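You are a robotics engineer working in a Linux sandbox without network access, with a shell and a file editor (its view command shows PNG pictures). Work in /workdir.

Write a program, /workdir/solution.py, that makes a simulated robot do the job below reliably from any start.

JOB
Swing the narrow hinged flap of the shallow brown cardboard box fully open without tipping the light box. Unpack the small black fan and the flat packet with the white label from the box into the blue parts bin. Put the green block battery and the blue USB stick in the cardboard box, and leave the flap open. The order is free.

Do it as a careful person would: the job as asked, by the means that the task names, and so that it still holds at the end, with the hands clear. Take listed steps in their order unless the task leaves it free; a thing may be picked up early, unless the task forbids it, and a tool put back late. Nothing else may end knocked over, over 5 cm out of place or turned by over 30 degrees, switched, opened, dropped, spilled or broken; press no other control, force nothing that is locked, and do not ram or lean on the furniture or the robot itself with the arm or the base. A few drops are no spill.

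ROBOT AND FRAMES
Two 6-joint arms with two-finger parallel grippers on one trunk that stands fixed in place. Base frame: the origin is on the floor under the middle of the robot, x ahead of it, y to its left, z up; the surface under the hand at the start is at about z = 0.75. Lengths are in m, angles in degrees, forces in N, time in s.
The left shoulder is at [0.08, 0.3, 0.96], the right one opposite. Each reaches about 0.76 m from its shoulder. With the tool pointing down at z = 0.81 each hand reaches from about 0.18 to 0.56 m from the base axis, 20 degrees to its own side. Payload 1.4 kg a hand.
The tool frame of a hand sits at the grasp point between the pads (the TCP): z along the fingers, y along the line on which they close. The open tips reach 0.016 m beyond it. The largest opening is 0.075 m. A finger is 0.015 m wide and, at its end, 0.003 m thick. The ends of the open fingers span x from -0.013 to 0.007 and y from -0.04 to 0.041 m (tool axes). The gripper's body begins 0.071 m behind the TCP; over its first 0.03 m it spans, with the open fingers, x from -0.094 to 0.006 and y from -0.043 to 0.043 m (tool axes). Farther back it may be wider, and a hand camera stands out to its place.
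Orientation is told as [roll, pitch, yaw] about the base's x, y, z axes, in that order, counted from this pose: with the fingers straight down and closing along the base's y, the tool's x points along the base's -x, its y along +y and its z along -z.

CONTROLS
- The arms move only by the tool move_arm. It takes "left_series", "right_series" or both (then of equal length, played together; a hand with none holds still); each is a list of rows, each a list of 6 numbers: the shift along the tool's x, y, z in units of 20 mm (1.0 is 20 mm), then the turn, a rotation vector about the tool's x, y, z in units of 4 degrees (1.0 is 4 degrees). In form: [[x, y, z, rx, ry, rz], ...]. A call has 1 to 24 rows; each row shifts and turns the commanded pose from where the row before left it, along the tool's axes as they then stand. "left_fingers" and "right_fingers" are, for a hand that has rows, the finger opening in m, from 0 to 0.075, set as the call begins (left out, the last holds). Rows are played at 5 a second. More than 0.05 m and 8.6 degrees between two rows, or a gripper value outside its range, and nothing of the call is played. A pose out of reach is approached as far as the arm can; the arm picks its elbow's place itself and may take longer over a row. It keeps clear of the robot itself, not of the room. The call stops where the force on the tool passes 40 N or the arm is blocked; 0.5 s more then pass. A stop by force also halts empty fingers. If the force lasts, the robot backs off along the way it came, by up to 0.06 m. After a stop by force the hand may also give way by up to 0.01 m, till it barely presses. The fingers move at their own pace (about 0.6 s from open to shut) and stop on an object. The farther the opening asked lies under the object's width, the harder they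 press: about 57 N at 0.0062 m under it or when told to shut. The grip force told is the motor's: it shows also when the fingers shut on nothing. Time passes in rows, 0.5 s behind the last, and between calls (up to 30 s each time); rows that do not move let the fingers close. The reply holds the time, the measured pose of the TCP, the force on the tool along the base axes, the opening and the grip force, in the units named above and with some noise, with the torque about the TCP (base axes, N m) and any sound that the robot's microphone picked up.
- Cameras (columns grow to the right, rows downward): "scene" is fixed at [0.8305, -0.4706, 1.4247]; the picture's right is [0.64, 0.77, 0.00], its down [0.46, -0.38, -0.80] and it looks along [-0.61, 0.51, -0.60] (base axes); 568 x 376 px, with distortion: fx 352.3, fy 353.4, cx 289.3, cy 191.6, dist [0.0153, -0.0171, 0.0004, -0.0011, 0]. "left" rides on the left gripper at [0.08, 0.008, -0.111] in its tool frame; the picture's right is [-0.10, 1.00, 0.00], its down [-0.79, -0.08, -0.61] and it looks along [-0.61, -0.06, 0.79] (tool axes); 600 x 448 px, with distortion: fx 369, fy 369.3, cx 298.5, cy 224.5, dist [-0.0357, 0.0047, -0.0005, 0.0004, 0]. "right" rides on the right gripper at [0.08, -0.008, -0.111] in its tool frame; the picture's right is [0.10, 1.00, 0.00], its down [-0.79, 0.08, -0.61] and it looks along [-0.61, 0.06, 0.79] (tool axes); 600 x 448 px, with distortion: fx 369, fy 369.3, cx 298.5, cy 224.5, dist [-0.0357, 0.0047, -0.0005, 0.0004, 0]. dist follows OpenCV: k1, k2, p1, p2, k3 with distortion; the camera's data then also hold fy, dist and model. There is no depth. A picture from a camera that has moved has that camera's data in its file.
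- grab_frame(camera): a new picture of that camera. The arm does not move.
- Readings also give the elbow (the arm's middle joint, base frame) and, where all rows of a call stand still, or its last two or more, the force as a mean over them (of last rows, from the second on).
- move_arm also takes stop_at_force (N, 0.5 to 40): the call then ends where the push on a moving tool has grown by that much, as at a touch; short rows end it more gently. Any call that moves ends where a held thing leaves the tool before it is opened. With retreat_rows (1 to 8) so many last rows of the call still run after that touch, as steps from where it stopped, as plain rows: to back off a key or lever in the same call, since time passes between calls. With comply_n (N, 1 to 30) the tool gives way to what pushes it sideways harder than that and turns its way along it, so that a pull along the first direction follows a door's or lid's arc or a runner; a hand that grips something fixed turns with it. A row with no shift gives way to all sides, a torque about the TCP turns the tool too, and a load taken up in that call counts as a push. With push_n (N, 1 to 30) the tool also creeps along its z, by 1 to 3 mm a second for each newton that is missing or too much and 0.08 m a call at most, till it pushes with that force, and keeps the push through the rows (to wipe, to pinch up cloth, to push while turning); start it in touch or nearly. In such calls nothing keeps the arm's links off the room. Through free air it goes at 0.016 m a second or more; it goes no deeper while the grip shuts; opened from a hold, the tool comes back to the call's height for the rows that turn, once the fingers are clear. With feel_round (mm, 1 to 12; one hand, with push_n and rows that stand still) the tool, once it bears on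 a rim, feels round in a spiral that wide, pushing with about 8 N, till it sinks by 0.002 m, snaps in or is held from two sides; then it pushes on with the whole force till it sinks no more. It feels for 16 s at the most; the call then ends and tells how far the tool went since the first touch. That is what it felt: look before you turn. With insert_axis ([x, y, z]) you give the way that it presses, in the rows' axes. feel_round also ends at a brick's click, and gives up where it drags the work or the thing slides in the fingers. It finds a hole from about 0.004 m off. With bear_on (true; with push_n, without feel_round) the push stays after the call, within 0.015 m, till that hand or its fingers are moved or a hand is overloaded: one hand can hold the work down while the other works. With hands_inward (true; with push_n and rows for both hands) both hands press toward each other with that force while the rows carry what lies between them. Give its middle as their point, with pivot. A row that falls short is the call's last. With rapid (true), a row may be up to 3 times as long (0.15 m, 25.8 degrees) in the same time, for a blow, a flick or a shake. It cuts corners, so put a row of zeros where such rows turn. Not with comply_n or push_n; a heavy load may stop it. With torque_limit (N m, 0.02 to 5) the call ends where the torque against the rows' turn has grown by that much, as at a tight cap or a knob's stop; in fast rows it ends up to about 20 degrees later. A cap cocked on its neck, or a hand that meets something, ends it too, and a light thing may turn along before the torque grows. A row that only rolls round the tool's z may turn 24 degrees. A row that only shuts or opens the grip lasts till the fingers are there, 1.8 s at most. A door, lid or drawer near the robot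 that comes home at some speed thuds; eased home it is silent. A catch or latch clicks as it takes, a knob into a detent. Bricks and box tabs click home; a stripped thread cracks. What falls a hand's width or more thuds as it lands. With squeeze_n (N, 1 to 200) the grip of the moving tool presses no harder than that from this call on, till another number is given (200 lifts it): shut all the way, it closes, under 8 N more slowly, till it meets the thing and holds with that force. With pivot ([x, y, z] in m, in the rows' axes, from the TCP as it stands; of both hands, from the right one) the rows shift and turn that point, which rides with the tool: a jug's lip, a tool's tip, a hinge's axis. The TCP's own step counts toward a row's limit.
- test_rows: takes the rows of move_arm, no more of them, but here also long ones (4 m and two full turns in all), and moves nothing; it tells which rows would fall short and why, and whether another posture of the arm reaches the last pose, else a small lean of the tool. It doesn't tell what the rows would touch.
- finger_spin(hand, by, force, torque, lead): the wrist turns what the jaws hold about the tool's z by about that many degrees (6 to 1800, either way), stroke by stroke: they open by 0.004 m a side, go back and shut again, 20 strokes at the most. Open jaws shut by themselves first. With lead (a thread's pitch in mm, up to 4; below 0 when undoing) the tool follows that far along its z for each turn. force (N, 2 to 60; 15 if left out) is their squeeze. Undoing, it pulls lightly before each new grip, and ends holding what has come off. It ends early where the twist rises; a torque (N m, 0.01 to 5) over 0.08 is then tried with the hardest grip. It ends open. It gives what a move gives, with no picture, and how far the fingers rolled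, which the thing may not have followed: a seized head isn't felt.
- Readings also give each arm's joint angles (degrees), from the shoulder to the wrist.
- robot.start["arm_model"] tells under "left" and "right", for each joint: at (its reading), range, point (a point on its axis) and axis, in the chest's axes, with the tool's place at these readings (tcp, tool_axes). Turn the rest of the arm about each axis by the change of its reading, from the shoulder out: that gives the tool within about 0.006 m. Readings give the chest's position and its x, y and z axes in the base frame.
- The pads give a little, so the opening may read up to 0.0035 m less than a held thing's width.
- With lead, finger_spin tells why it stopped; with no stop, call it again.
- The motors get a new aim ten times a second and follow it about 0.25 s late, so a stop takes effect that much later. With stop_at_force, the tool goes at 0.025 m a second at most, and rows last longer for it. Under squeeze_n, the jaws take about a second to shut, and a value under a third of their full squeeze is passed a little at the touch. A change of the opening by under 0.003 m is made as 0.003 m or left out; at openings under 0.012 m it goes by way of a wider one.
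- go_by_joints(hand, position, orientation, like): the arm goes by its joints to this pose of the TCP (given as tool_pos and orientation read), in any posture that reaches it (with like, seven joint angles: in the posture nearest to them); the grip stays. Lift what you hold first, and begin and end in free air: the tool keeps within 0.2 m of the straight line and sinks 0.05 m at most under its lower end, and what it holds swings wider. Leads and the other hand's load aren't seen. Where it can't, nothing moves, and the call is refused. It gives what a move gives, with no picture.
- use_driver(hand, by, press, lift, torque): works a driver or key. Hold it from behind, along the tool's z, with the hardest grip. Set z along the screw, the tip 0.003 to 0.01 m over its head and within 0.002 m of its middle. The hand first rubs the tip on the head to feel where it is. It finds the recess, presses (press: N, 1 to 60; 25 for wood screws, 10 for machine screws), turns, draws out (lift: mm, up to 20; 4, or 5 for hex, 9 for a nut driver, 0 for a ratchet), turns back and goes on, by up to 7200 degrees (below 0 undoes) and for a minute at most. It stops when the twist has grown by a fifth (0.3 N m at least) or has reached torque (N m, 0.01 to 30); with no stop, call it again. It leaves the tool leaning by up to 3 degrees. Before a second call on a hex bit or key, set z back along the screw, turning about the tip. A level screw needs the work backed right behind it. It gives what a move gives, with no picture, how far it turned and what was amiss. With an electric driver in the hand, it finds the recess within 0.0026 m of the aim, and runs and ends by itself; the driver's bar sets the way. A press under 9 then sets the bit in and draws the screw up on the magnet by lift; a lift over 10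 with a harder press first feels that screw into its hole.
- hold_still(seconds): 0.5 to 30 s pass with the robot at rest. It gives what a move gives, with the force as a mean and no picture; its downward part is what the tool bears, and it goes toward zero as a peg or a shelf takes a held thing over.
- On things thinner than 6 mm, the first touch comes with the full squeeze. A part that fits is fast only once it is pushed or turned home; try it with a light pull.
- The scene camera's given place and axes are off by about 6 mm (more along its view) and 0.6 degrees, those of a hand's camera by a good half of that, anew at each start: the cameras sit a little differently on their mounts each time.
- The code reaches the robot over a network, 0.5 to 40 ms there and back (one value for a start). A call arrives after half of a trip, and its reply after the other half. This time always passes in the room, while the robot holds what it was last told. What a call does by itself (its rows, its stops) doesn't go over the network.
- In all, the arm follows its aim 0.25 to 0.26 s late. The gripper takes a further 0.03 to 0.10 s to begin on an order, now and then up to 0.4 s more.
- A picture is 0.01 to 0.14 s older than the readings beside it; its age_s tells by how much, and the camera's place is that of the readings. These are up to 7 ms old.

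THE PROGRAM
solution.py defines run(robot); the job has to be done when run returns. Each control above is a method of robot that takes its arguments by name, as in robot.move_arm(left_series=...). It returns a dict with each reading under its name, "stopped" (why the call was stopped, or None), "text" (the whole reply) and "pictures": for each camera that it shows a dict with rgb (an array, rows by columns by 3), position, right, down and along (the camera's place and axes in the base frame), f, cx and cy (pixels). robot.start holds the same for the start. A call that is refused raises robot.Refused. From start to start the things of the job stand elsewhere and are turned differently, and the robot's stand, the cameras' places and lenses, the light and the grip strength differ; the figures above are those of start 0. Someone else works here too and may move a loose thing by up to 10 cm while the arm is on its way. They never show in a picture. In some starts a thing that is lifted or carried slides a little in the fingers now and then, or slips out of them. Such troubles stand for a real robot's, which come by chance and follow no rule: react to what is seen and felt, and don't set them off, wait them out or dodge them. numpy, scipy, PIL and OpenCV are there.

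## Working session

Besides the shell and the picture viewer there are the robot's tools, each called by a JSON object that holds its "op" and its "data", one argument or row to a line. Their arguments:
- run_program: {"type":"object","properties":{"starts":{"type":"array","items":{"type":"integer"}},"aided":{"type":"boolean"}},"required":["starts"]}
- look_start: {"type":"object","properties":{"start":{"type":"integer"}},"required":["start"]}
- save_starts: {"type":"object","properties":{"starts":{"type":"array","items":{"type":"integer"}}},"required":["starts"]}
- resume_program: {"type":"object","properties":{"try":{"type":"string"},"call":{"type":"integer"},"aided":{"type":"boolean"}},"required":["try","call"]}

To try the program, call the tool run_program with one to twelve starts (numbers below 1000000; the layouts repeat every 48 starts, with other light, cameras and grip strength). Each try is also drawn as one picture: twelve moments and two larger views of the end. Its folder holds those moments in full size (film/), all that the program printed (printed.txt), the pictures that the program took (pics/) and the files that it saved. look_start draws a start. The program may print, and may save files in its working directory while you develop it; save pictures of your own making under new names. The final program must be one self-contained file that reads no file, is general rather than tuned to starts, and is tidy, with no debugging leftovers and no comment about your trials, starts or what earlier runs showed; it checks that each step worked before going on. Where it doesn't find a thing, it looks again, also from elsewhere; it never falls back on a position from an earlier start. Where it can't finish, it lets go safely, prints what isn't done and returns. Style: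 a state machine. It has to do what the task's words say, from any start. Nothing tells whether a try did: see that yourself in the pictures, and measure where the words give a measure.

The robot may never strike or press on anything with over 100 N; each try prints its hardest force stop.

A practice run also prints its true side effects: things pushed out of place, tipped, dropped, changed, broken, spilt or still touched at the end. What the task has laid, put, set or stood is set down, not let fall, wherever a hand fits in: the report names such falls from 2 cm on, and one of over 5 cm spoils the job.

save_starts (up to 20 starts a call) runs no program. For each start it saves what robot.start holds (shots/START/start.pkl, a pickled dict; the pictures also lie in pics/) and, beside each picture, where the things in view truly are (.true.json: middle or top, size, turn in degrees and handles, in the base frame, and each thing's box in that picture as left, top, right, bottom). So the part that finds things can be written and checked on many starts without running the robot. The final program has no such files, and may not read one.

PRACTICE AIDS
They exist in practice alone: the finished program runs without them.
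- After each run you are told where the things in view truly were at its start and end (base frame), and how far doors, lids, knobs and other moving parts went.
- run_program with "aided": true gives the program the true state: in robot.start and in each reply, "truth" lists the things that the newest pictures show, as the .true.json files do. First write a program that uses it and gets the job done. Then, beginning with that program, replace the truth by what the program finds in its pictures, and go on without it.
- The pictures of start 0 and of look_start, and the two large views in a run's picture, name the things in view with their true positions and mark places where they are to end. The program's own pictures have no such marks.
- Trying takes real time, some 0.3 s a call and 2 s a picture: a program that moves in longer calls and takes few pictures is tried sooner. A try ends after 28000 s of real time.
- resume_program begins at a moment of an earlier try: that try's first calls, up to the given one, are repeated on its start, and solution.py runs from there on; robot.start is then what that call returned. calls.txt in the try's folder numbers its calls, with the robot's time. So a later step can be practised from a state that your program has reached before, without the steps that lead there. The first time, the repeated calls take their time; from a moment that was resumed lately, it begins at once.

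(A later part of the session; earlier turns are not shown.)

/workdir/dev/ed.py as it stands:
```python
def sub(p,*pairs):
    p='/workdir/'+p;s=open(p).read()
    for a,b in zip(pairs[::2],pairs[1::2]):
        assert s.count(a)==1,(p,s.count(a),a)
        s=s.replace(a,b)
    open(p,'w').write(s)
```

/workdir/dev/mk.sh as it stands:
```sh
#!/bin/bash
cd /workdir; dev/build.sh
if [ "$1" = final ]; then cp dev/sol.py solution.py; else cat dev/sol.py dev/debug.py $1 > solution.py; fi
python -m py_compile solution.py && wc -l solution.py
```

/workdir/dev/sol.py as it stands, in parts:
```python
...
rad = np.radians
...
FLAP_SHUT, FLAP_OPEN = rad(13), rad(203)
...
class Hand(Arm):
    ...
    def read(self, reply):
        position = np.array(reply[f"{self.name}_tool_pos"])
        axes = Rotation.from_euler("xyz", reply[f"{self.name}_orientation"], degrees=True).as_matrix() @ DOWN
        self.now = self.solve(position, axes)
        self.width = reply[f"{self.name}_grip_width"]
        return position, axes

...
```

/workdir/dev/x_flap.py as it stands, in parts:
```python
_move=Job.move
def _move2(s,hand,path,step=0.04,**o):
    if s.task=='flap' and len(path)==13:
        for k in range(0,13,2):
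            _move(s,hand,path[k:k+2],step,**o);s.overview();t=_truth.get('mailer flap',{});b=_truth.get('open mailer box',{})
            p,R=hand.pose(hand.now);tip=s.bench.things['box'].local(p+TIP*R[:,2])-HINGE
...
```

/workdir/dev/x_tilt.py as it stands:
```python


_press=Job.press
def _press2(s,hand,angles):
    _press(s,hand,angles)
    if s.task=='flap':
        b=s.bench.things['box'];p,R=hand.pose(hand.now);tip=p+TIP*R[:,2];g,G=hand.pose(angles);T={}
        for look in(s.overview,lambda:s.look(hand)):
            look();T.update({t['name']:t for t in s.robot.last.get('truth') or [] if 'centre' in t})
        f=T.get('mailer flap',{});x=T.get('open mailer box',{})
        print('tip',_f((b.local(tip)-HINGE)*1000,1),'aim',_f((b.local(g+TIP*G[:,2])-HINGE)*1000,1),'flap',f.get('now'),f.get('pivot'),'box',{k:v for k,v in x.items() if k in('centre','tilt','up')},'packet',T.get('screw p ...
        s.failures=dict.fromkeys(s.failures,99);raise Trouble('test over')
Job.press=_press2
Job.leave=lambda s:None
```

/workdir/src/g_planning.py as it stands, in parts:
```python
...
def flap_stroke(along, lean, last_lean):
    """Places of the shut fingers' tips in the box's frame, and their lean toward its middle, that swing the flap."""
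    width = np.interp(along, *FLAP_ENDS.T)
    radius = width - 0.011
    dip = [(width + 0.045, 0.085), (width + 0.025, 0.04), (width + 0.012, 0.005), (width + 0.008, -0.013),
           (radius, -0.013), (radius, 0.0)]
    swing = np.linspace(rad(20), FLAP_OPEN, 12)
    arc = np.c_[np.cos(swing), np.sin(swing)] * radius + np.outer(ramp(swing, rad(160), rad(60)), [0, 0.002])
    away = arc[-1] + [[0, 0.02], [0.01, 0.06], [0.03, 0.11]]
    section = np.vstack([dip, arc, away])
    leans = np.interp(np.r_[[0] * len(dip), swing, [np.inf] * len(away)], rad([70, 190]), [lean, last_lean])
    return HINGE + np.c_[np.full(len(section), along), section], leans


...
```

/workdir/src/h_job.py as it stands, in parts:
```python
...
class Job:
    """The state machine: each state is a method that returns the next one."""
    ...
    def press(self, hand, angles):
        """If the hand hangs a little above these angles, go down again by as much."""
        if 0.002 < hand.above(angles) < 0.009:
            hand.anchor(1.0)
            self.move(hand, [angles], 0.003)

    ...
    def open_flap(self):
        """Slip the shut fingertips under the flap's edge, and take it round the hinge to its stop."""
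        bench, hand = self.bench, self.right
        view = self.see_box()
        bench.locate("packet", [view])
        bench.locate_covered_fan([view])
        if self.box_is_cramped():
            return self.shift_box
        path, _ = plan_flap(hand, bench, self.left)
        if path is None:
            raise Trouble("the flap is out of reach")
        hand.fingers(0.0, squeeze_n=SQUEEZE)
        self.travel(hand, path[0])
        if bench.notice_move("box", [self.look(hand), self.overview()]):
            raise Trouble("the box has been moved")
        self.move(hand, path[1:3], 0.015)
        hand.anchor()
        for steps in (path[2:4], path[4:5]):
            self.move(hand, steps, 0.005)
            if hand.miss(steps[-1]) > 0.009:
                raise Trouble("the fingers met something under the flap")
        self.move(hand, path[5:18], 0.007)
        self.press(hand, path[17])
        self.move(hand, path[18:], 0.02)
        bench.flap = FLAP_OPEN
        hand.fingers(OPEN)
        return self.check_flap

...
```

{"op": "run_program", "data": {
  "starts": [200,201,202,203,204,205,207,54],
  "aided": true
}}

```text
start 200: the program ran to its end; ended at 149 s after 55 calls; force stops 0; side effects: mailer flap is still touched; picture: runs/031_start200/film.png
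truly, at the start (base frame, m): mailer flap middle [0.48, -0.233, 0.784], turned to 190.0 degrees (shut 190.0, open 0.0); spare case fan middle [0.456, -0.217, 0.766], turned -88.0 degrees; blue parts bin middle [0.326, 0.178, 0.812], turned 165.0 degrees; screw packet middle [0.465, -0.155, 0.76], turned 0.0 degrees; block battery middle [0.305, -0.04, 0.774], turned -116.0 degrees; open mailer box top [0.465, -0.175, 0.754], turned -90.0 degrees; usb stick middle [0.462, -0.033, 0.754], turned 153.0 degrees; open desktop computer middle [0.407, -0.448, 0.919], turned -161.0 degrees; usb plug middle [0.494, -0.333, 0.754], turned -155.0 degrees; open mailer box middle [0.465, -0.175, 0.765], turned -88.0 degrees; cross screwdriver middle [0.535, 0.245, 0.765], turned -86.0 degrees; hard drive middle [0.27, -0.458, 1.009], turned -161.0 degrees; usb lead middle [0.58, -0.188, 0.768]; hard drive middle [0.592, 0.405, 0.76], turned -89.0 degrees; grey network lead middle [0.618, -0.246, 0.755]; keyboard and mouse receiver middle [0.581, -0.411, 1.039], turned -161.0 degrees
truly, at the end (base frame, m): mailer flap middle [0.482, -0.273, 0.77], turned to 0.3 degrees (shut 190.0, open 0.0); spare case fan middle [0.456, -0.218, 0.766], turned -88.0 degrees; blue parts bin middle [0.326, 0.178, 0.812], turned 165.0 degrees; screw packet middle [0.465, -0.155, 0.76], turned 0.0 degrees; block battery middle [0.305, -0.04, 0.774], turned -116.0 degrees; open mailer box top [0.465, -0.175, 0.754], turned -90.0 degrees; usb stick middle [0.462, -0.033, 0.754], turned 153.0 degrees; usb lead middle [0.575, -0.237, 0.762]; usb plug middle [0.464, -0.362, 0.757], turned -178.0 degrees; grey network lead middle [0.618, -0.246, 0.755]; open mailer box middle [0.465, -0.175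, 0.765], turned -88.0 degrees; grey network lead middle [0.641, -0.258, 0.756]; grey network lead middle [0.661, -0.286, 0.757]; grey network lead middle [0.713, -0.308, 0.755]; open desktop computer middle [0.407, -0.448, 0.919], turned -161.0 degrees; far usb plug middle [0.641, -0.066, 0.754], turned 74.0 degrees
truly, parts that move: mailer flap turns from 190 (shut) to 0 (open) degrees: 190 at the start, 0.3 to 190 on the way, 0.3 at the end; dock erase button slides from 0 (shut) to 2 (open) mm: -0 at the start, -0 to -0 on the way, -0 at the end; dock clone button slides from 0 (shut) to 2 (open) mm: -0 at the start, -0 to -0 on the way, -0 at the end
tip [48.4 -34.3 -13.3] aim [50.0 -32.7 -11.9] flap 0.3 [0.468, -0.254, 0.779] box {'centre': [0.465, -0.175, 0.765], 'tilt': 0} packet [0.465, -0.155, 0.76]
flap: test over

start 201: the program ran to its end; ended at 149 s after 54 calls; force stops 0; side effects: mailer flap is still touched; picture: runs/031_start201/film.png
truly, at the start (base frame, m): mailer flap middle [0.58, -0.183, 0.784], turned to 190.0 degrees (shut 190.0, open 0.0); spare case fan middle [0.556, -0.167, 0.766], turned -88.0 degrees; blue parts bin middle [0.454, 0.307, 0.812], turned -29.0 degrees; screw packet middle [0.565, -0.105, 0.76], turned 0.0 degrees; block battery middle [0.457, 0.122, 0.774], turned 103.0 degrees; open mailer box top [0.565, -0.125, 0.754], turned -90.0 degrees; usb stick middle [0.516, 0.075, 0.754], turned -129.0 degrees; disc tray middle [0.354, -0.411, 0.844], slid to 0.0 (shut 0.0, open 0.09); open desktop computer middle [0.507, -0.398, 0.919], turned -161.0 degrees; hard drive middle [0.37, -0.408, 1.009], turned -161.0 degrees; memory module middle [0.468, -0.432, 1.001], turned -161.0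 degrees; usb plug middle [0.594, -0.283, 0.754], turned -155.0 degrees; open mailer box middle [0.565, -0.125, 0.765], turned -88.0 degrees; usb lead middle [0.68, -0.138, 0.768]; cross screwdriver middle [0.635, 0.295, 0.765], turned -86.0 degrees; grey network lead middle [0.718, -0.196, 0.755]
truly, at the end (base frame, m): mailer flap middle [0.583, -0.224, 0.77], turned to -0.0 degrees (shut 190.0, open 0.0); spare case fan middle [0.557, -0.169, 0.766], turned -87.0 degrees; blue parts bin middle [0.454, 0.307, 0.812], turned -29.0 degrees; screw packet middle [0.564, -0.107, 0.76], turned 1.0 degrees; block battery middle [0.457, 0.122, 0.774], turned 103.0 degrees; open mailer box top [0.565, -0.127, 0.754], turned -89.0 degrees; usb stick middle [0.516, 0.075, 0.754], turned -129.0 degrees; usb plug middle [0.565, -0.31, 0.757], turned 180.0 degrees; open mailer box middle [0.565, -0.127, 0.765], turned -87.0 degrees; usb lead middle [0.676, -0.186, 0.762]; grey network lead middle [0.718, -0.196, 0.755]; open desktop computer middle [0.507, -0.398, 0.919], turned -161.0 degrees; grey network lead middle [0.741, -0.208, 0.756]; grey network lead middle [0.761, -0.236, 0.757]; memory module middle [0.468, -0.432, 1.001], turned -161.0 degrees; cable tie middle [0.784, -0.284, 0.752], turned -22.0 degrees
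truly, parts that move: mailer flap turns from 190 (shut) to 0 (open) degrees: 190 at the start, -0 to 190 on the way, -0 at the end; disc tray slides from 0 (shut) to 90 (open) mm: 0 at the start, 0 to 0 on the way, 0 at the end; dock erase button slides from 0 (shut) to 2 (open) mm: -0 at the start, -0 to -0 on the way, -0 at the end
tip [-57.7 -24.8 -4.4] aim [-60.0 -22.6 -7.6] flap -0.0 [0.569, -0.206, 0.779] box {'centre': [0.565, -0.127, 0.765], 'tilt': 0} packet [0.564, -0.107, 0.76]
flap: test over

start 202: the program ran to its end; ended at 184 s after 67 calls; force stops 0; side effects: mailer flap is still touched; picture: runs/031_start202/film.png
truly, at the start (base frame, m): mailer flap middle [0.21, -0.469, 0.784], turned to 190.0 degrees (shut 190.0, open 0.0); spare case fan middle [0.204, -0.441, 0.766], turned -133.0 degrees; blue parts bin middle [0.477, -0.069, 0.812], turned -27.0 degrees; screw packet middle [0.255, -0.403, 0.76], turned -45.0 degrees; block battery middle [0.334, -0.319, 0.774], turned 65.0 degrees; open mailer box top [0.24, -0.417, 0.754], turned -135.0 degrees; usb stick middle [0.313, -0.226, 0.754], turned -121.0 degrees; cable tie middle [0.283, -0.684, 0.752], turned -67.0 degrees; monitor power cord middle [0.283, -0.805, 0.764]; grey network lead middle [0.322, -0.686, 0.755]; grey network lead middle [0.3, -0.634, 0.757]; grey network lead middle [0.306, -0.6, 0.756]; grey network lead middle [0.298, -0.576, 0.755]; usb plug middle [0.15, -0.549, 0.754], turned 160.0 degrees; computer power cord middle [0.407, -0.687, 0.772]; video lead middle [0.028, -0.782, 0.794]
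truly, at the end (base frame, m): mailer flap middle [0.183, -0.537, 0.77], turned to -0.0 degrees (shut 190.0, open 0.0); spare case fan middle [0.187, -0.474, 0.767], turned -115.0 degrees; blue parts bin middle [0.477, -0.069, 0.812], turned -27.0 degrees; screw packet middle [0.223, -0.423, 0.761], turned -27.0 degrees; block battery middle [0.334, -0.319, 0.774], turned 65.0 degrees; open mailer box top [0.213, -0.442, 0.754], turned -117.0 degrees; usb stick middle [0.313, -0.226, 0.754], turned -121.0 degrees; usb plug middle [0.127, -0.549, 0.759], turned 118.0 degrees; usb lead middle [0.287, -0.551, 0.76]; grey network lead middle [0.298, -0.576, 0.755]; open mailer box middle [0.213, -0.442, 0.766], turned -115.0 degrees; grey network lead middle [0.306, -0.6, 0.756]; grey network lead middle [0.3, -0.634, 0.757]; cable tie middle [0.283, -0.684, 0.752], turned -67.0 degrees; grey network lead middle [0.322, -0.686, 0.755]; open desktop computer middle [0.006, -0.569, 0.919], turned 154.0 degrees
truly, parts that move: mailer flap turns from 190 (shut) to 0 (open) degrees: 190 at the start, -0 to 190 on the way, -0 at the end; dock erase button slides from 0 (shut) to 2 (open) mm: -0 at the start, -0 to -0 on the way, -0 at the end; dock test button slides from 0 (shut) to 2 (open) mm: -0 at the start, -0 to -0 on the way, -0 at the end; dock clone button slides from 0 (shut) to 2 (open) mm: -0 at the start, -0 to -0 on the way, -0 at the end
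tip [39.7 -32.7 -9.2] aim [40.0 -31.8 -11.5] flap -0.0 [0.179, -0.513, 0.779] box {'centre': [0.213, -0.442, 0.766], 'tilt': 1} packet [0.223, -0.423, 0.761]
flap: test over

start 203: the program ran to its end; ended at 164 s after 57 calls; force stops 0; side effects: mailer flap is still touched; picture: runs/031_start203/film.png
truly, at the start (base frame, m): mailer flap middle [0.63, -0.133, 0.784], turned to 190.0 degrees (shut 190.0, open 0.0); spare case fan middle [0.606, -0.117, 0.766], turned -88.0 degrees; blue parts bin middle [0.502, 0.279, 0.812], turned -108.0 degrees; screw packet middle [0.615, -0.055, 0.76], turned 0.0 degrees; block battery middle [0.559, 0.06, 0.774], turned 62.0 degrees; open mailer box top [0.615, -0.075, 0.754], turned -90.0 degrees; usb stick middle [0.467, 0.079, 0.754], turned -128.0 degrees; disc tray middle [0.404, -0.361, 0.844], slid to 0.0 (shut 0.0, open 0.09); hard drive middle [0.42, -0.358, 1.009], turned -161.0 degrees; open desktop computer middle [0.557, -0.348, 0.919], turned -161.0 degrees; ctrl key middle [0.469, -0.471, 0.767], slid to -0.0 (shut 0.0, open 0.003); usb plug middle [0.644, -0.233, 0.754], turned -155.0 degrees; open mailer box middle [0.615, -0.075, 0.765], turned -88.0 degrees; cross screwdriver middle [0.685, 0.345, 0.765], turned -86.0 degrees; memory module middle [0.69, 0.131, 0.752], turned 2.0 degrees; keyboard and mouse receiver middle [0.731, -0.311, 1.039], turned -161.0 degrees
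truly, at the end (base frame, m): mailer flap middle [0.635, -0.178, 0.77], turned to -0.0 degrees (shut 190.0, open 0.0); spare case fan middle [0.607, -0.123, 0.766], turned -85.0 degrees; blue parts bin middle [0.502, 0.279, 0.812], turned -108.0 degrees; screw packet middle [0.613, -0.061, 0.76], turned 3.0 degrees; block battery middle [0.559, 0.06, 0.774], turned 62.0 degrees; open mailer box top [0.614, -0.081, 0.754], turned -87.0 degrees; usb stick middle [0.467, 0.079, 0.754], turned -128.0 degrees; usb plug middle [0.615, -0.258, 0.757], turned 176.0 degrees; open mailer box middle [0.614, -0.081, 0.765], turned -85.0 degrees; usb lead middle [0.728, -0.137, 0.762]; open desktop computer middle [0.557, -0.348, 0.919], turned -161.0 degrees; grey network lead middle [0.768, -0.146, 0.755]; grey network lead middle [0.791, -0.158, 0.756]; grey network lead middle [0.811, -0.186, 0.757]; ctrl key middle [0.469, -0.471, 0.767], slid to -0.0 (shut 0.0, open 0.003); grey network lead middle [0.863, -0.208, 0.755]
truly, parts that move: mailer flap turns from 190 (shut) to 0 (open) degrees: 190 at the start, -0 to 190 on the way, -0 at the end; disc tray slides from 0 (shut) to 90 (open) mm: 0 at the start, 0 to 0 on the way, 0 at the end; ctrl key slides from 0 (shut) to 3 (open) mm: -0 at the start, -0 to -0 on the way, -0 at the end; dock erase button slides from 0 (shut) to 2 (open) mm: -0 at the start, -0 to -0 on the way, -0 at the end; dock test button slides from 0 (shut) to 2 (open) mm: -0 at the start, -0 to -0 on the way, -0 at the end; dock clone button slides from 0 (shut) to 2 (open) mm: -0 at the start, -0 to -0 on the way, -0 at the end
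tip [-55.5 -24.9 -2.1] aim [-60.0 -22.6 -7.6] flap -0.0 [0.62, -0.159, 0.779] box {'centre': [0.614, -0.081, 0.765], 'tilt': 0} packet [0.613, -0.061, 0.76]
flap: test over

start 204: the program ran to its end; ended at 158 s after 56 calls; force stops 0; side effects: mailer flap is still touched; picture: runs/031_start204/film.png
truly, at the start (base frame, m): mailer flap middle [0.53, -0.233, 0.784], turned to 190.0 degrees (shut 190.0, open 0.0); spare case fan middle [0.506, -0.217, 0.766], turned -88.0 degrees; blue parts bin middle [0.453, 0.223, 0.812], turned 173.0 degrees; screw packet middle [0.515, -0.155, 0.76], turned 0.0 degrees; block battery middle [0.424, 0.02, 0.774], turned -115.0 degrees; open mailer box top [0.515, -0.175, 0.754], turned -90.0 degrees; usb stick middle [0.515, -0.02, 0.754], turned 78.0 degrees; open desktop computer middle [0.457, -0.448, 0.919], turned -161.0 degrees; usb plug middle [0.544, -0.333, 0.754], turned -155.0 degrees; open mailer box middle [0.515, -0.175, 0.765], turned -88.0 degrees; hard drive middle [0.32, -0.458, 1.009], turned -161.0 degrees; usb lead middle [0.63, -0.188, 0.768]; keyboard and mouse receiver middle [0.631, -0.411, 1.039], turned -161.0 degrees; grey network lead middle [0.668, -0.246, 0.755]; cross screwdriver middle [0.585, 0.245, 0.765], turned -86.0 degrees; grey network lead middle [0.691, -0.258, 0.756]
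truly, at the end (base frame, m): mailer flap middle [0.532, -0.274, 0.77], turned to -0.0 degrees (shut 190.0, open 0.0); spare case fan middle [0.507, -0.218, 0.766], turned -88.0 degrees; blue parts bin middle [0.453, 0.223, 0.812], turned 173.0 degrees; screw packet middle [0.515, -0.156, 0.76], turned 0.0 degrees; block battery middle [0.424, 0.02, 0.774], turned -115.0 degrees; open mailer box top [0.515, -0.176, 0.754], turned -90.0 degrees; usb stick middle [0.515, -0.02, 0.754], turned 78.0 degrees; usb lead middle [0.625, -0.238, 0.762]; usb plug middle [0.513, -0.361, 0.757], turned -180.0 degrees; grey network lead middle [0.668, -0.246, 0.755]; open mailer box middle [0.515, -0.176, 0.765], turned -88.0 degrees; grey network lead middle [0.691, -0.258, 0.756]; grey network lead middle [0.711, -0.286, 0.757]; cable tie middle [0.734, -0.334, 0.752], turned -22.0 degrees; grey network lead middle [0.763, -0.308, 0.755]; open desktop computer middle [0.457, -0.448, 0.919], turned -161.0 degrees
truly, parts that move: mailer flap turns from 190 (shut) to 0 (open) degrees: 190 at the start, -0 to 190 on the way, -0 at the end; dock erase button slides from 0 (shut) to 2 (open) mm: -0 at the start, -0 to -0 on the way, -0 at the end; dock test button slides from 0 (shut) to 2 (open) mm: -0 at the start, -0 to -0 on the way, -0 at the end; dock clone button slides from 0 (shut) to 2 (open) mm: -0 at the start, -0 to -0 on the way, -0 at the end
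tip [58.7 -34.3 -11.2] aim [60.0 -33.6 -12.3] flap -0.0 [0.518, -0.255, 0.779] box {'centre': [0.515, -0.176, 0.765], 'tilt': 0} packet [0.515, -0.156, 0.76]
flap: test over

start 205: the program ran to its end; ended at 177 s after 66 calls; force stops 0; side effects: mailer flap is still touched; picture: runs/031_start205/film.png
truly, at the start (base frame, m): mailer flap middle [0.21, -0.469, 0.784], turned to 190.0 degrees (shut 190.0, open 0.0); spare case fan middle [0.204, -0.441, 0.766], turned -133.0 degrees; blue parts bin middle [0.478, -0.003, 0.812], turned -130.0 degrees; screw packet middle [0.255, -0.403, 0.76], turned -45.0 degrees; block battery middle [0.264, -0.247, 0.774], turned 77.0 degrees; open mailer box top [0.24, -0.417, 0.754], turned -135.0 degrees; usb stick middle [0.327, -0.243, 0.754], turned 49.0 degrees; cable tie middle [0.283, -0.684, 0.752], turned -67.0 degrees; monitor power cord middle [0.283, -0.805, 0.764]; grey network lead middle [0.322, -0.686, 0.755]; grey network lead middle [0.3, -0.634, 0.757]; keyboard and mouse receiver middle [0.156, -0.666, 1.039], turned 154.0 degrees; grey network lead middle [0.306, -0.6, 0.756]; grey network lead middle [0.298, -0.576, 0.755]; video lead middle [0.028, -0.782, 0.794]; computer power cord middle [0.407, -0.687, 0.772]
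truly, at the end (base frame, m): mailer flap middle [0.184, -0.536, 0.77], turned to -0.0 degrees (shut 190.0, open 0.0); spare case fan middle [0.188, -0.474, 0.766], turned -116.0 degrees; blue parts bin middle [0.478, -0.003, 0.812], turned -130.0 degrees; screw packet middle [0.225, -0.422, 0.76], turned -27.0 degrees; block battery middle [0.264, -0.247, 0.774], turned 77.0 degrees; open mailer box top [0.215, -0.441, 0.754], turned -118.0 degrees; usb stick middle [0.327, -0.243, 0.754], turned 49.0 degrees; usb plug middle [0.128, -0.55, 0.759], turned 119.0 degrees; usb lead middle [0.288, -0.55, 0.76]; grey network lead middle [0.298, -0.576, 0.755]; open mailer box middle [0.215, -0.441, 0.765], turned -116.0 degrees; grey network lead middle [0.306, -0.6, 0.756]; grey network lead middle [0.3, -0.634, 0.757]; cable tie middle [0.283, -0.684, 0.752], turned -67.0 degrees; grey network lead middle [0.322, -0.686, 0.755]; open desktop computer middle [0.006, -0.569, 0.919], turned 154.0 degrees
truly, parts that move: mailer flap turns from 190 (shut) to 0 (open) degrees: 190 at the start, -0 to 190 on the way, -0 at the end
tip [39.1 -32.1 -11.3] aim [40.0 -31.8 -11.5] flap -0.0 [0.181, -0.513, 0.779] box {'centre': [0.215, -0.441, 0.765], 'tilt': 0} packet [0.225, -0.422, 0.76]
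flap: test over

start 207: the program ran to its end; ended at 152 s after 55 calls; force stops 0; side effects: mailer flap is still touched; picture: runs/031_start207/film.png
truly, at the start (base frame, m): mailer flap middle [0.53, -0.233, 0.784], turned to 190.0 degrees (shut 190.0, open 0.0); spare case fan middle [0.506, -0.217, 0.766], turned -88.0 degrees; blue parts bin middle [0.362, 0.205, 0.812], turned 178.0 degrees; screw packet middle [0.515, -0.155, 0.76], turned 0.0 degrees; block battery middle [0.443, -0.021, 0.774], turned 50.0 degrees; open mailer box top [0.515, -0.175, 0.754], turned -90.0 degrees; usb stick middle [0.392, 0.024, 0.754], turned 174.0 degrees; open desktop computer middle [0.457, -0.448, 0.919], turned -161.0 degrees; usb plug middle [0.544, -0.333, 0.754], turned -155.0 degrees; open mailer box middle [0.515, -0.175, 0.765], turned -88.0 degrees; cross screwdriver middle [0.585, 0.245, 0.765], turned -86.0 degrees; usb lead middle [0.63, -0.188, 0.768]; hard drive middle [0.642, 0.405, 0.76], turned -89.0 degrees; keyboard and mouse receiver middle [0.631, -0.411, 1.039], turned -161.0 degrees; grey network lead middle [0.668, -0.246, 0.755]; grey network lead middle [0.691, -0.258, 0.756]
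truly, at the end (base frame, m): mailer flap middle [0.532, -0.273, 0.77], turned to -0.0 degrees (shut 190.0, open 0.0); spare case fan middle [0.507, -0.218, 0.767], turned -88.0 degrees; blue parts bin middle [0.362, 0.205, 0.812], turned 178.0 degrees; block battery middle [0.443, -0.021, 0.774], turned 50.0 degrees; usb stick middle [0.392, 0.024, 0.754], turned 174.0 degrees; usb lead middle [0.625, -0.237, 0.762]; usb plug middle [0.514, -0.362, 0.757], turned -178.0 degrees; grey network lead middle [0.668, -0.246, 0.755]; open mailer box middle [0.515, -0.175, 0.765], turned -88.0 degrees; grey network lead middle [0.691, -0.258, 0.756]; grey network lead middle [0.711, -0.286, 0.757]; cable tie middle [0.734, -0.334, 0.752], turned -22.0 degrees; grey network lead middle [0.763, -0.308, 0.755]; open desktop computer middle [0.457, -0.448, 0.919], turned -161.0 degrees; far usb plug middle [0.691, -0.066, 0.754], turned 73.0 degrees; computer power cord middle [0.823, -0.248, 0.772]
truly, parts that move: mailer flap turns from 190 (shut) to 0 (open) degrees: 190 at the start, -0 to 190 on the way, -0 at the end; dock erase button slides from 0 (shut) to 2 (open) mm: -0 at the start, -0 to -0 on the way, -0 at the end; dock test button slides from 0 (shut) to 2 (open) mm: -0 at the start, -0 to -0 on the way, -0 at the end; dock clone button slides from 0 (shut) to 2 (open) mm: -0 at the start, -0 to -0 on the way, -0 at the end
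tip [60.1 -34.5 -10.1] aim [60.0 -33.6 -12.3] flap -0.0 [0.518, -0.254, 0.779] box {'centre': [0.515, -0.175, 0.765], 'tilt': 0} packet [0.515, -0.155, 0.76]
flap: test over

start 54: the program ran to its end; ended at 152 s after 54 calls; force stops 0; side effects: mailer flap is still touched; picture: runs/031_start54/film.png
truly, at the start (base frame, m): mailer flap middle [0.246, -0.504, 0.784], turned to 190.0 degrees (shut 190.0, open 0.0); spare case fan middle [0.24, -0.476, 0.766], turned -133.0 degrees; blue parts bin middle [0.498, -0.041, 0.812], turned -41.0 degrees; screw packet middle [0.29, -0.438, 0.76], turned -45.0 degrees; block battery middle [0.346, -0.301, 0.774], turned -34.0 degrees; open mailer box top [0.276, -0.453, 0.754], turned -135.0 degrees; usb stick middle [0.375, -0.237, 0.754], turned -51.0 degrees; open desktop computer middle [0.041, -0.605, 0.919], turned 154.0 degrees; usb plug middle [0.185, -0.585, 0.754], turned 160.0 degrees; open mailer box middle [0.276, -0.453, 0.765], turned -133.0 degrees; memory module middle [-0.01, -0.602, 1.001], turned 154.0 degrees; keyboard and mouse receiver middle [0.191, -0.702, 1.039], turned 154.0 degrees; usb lead middle [0.348, -0.543, 0.768]; grey network lead middle [0.333, -0.611, 0.755]; grey network lead middle [0.342, -0.635, 0.756]; grey network lead middle [0.336, -0.669, 0.757]
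truly, at the end (base frame, m): mailer flap middle [0.218, -0.534, 0.77], turned to -0.0 degrees (shut 190.0, open 0.0); spare case fan middle [0.24, -0.477, 0.766], turned -133.0 degrees; blue parts bin middle [0.498, -0.041, 0.812], turned -41.0 degrees; screw packet middle [0.29, -0.439, 0.76], turned -45.0 degrees; block battery middle [0.346, -0.301, 0.774], turned -34.0 degrees; open mailer box top [0.276, -0.453, 0.754], turned -135.0 degrees; usb stick middle [0.375, -0.237, 0.754], turned -51.0 degrees; usb lead middle [0.31, -0.574, 0.762]; usb plug middle [0.144, -0.582, 0.758], turned 135.0 degrees; grey network lead middle [0.333, -0.611, 0.755]; open mailer box middle [0.276, -0.453, 0.765], turned -133.0 degrees; grey network lead middle [0.342, -0.635, 0.756]; grey network lead middle [0.336, -0.669, 0.757]; cable tie middle [0.318, -0.719, 0.752], turned -67.0 degrees; grey network lead middle [0.357, -0.722, 0.755]; open desktop computer middle [0.041, -0.605, 0.919], turned 154.0 degrees
truly, parts that move: mailer flap turns from 190 (shut) to 0 (open) degrees: 190 at the start, -0 to 190 on the way, -0 at the end; dock erase button slides from 0 (shut) to 2 (open) mm: -0 at the start, -0 to -0 on the way, -0 at the end; dock test button slides from 0 (shut) to 2 (open) mm: -0 at the start, -0 to -0 on the way, -0 at the end
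tip [49.5 -34.1 -11.6] aim [50.0 -32.7 -11.9] flap -0.0 [0.222, -0.51, 0.779] box {'centre': [0.276, -0.453, 0.765], 'tilt': 0} packet [0.29, -0.439, 0.76]
flap: test over
```

```bash
cd /workdir && python - <<'E'
import sys;sys.path.insert(0,'dev')
from ed import sub
sub('src/g_planning.py','''    swing = np.linspace(rad(20), FLAP_OPEN, 12)
''','''    swing = np.linspace(rad(20), FLAP_OPEN + rad(6), 12)        # the soft arm trails, and gives way at the stop
''')
sub('src/h_job.py','''        self.press(hand, path[17])
''','')
s=open('dev/x_tilt.py').read()
s=s.replace('''_press=Job.press
def _press2(s,hand,angles):
    _press(s,hand,angles)
    if s.task=='flap':
''','''_move=Job.move
def _press2(s,hand,path,*a,**k):
    _move(s,hand,path,*a,**k);angles=path[-1]
    if s.task=='flap' and len(path)==13:
''').replace('Job.press=_press2','Job.move=_press2')
open('dev/x_tilt.py','w').write(s)
E
dev/mk.sh dev/x_tilt.py
```

```text
2032 solution.py
```

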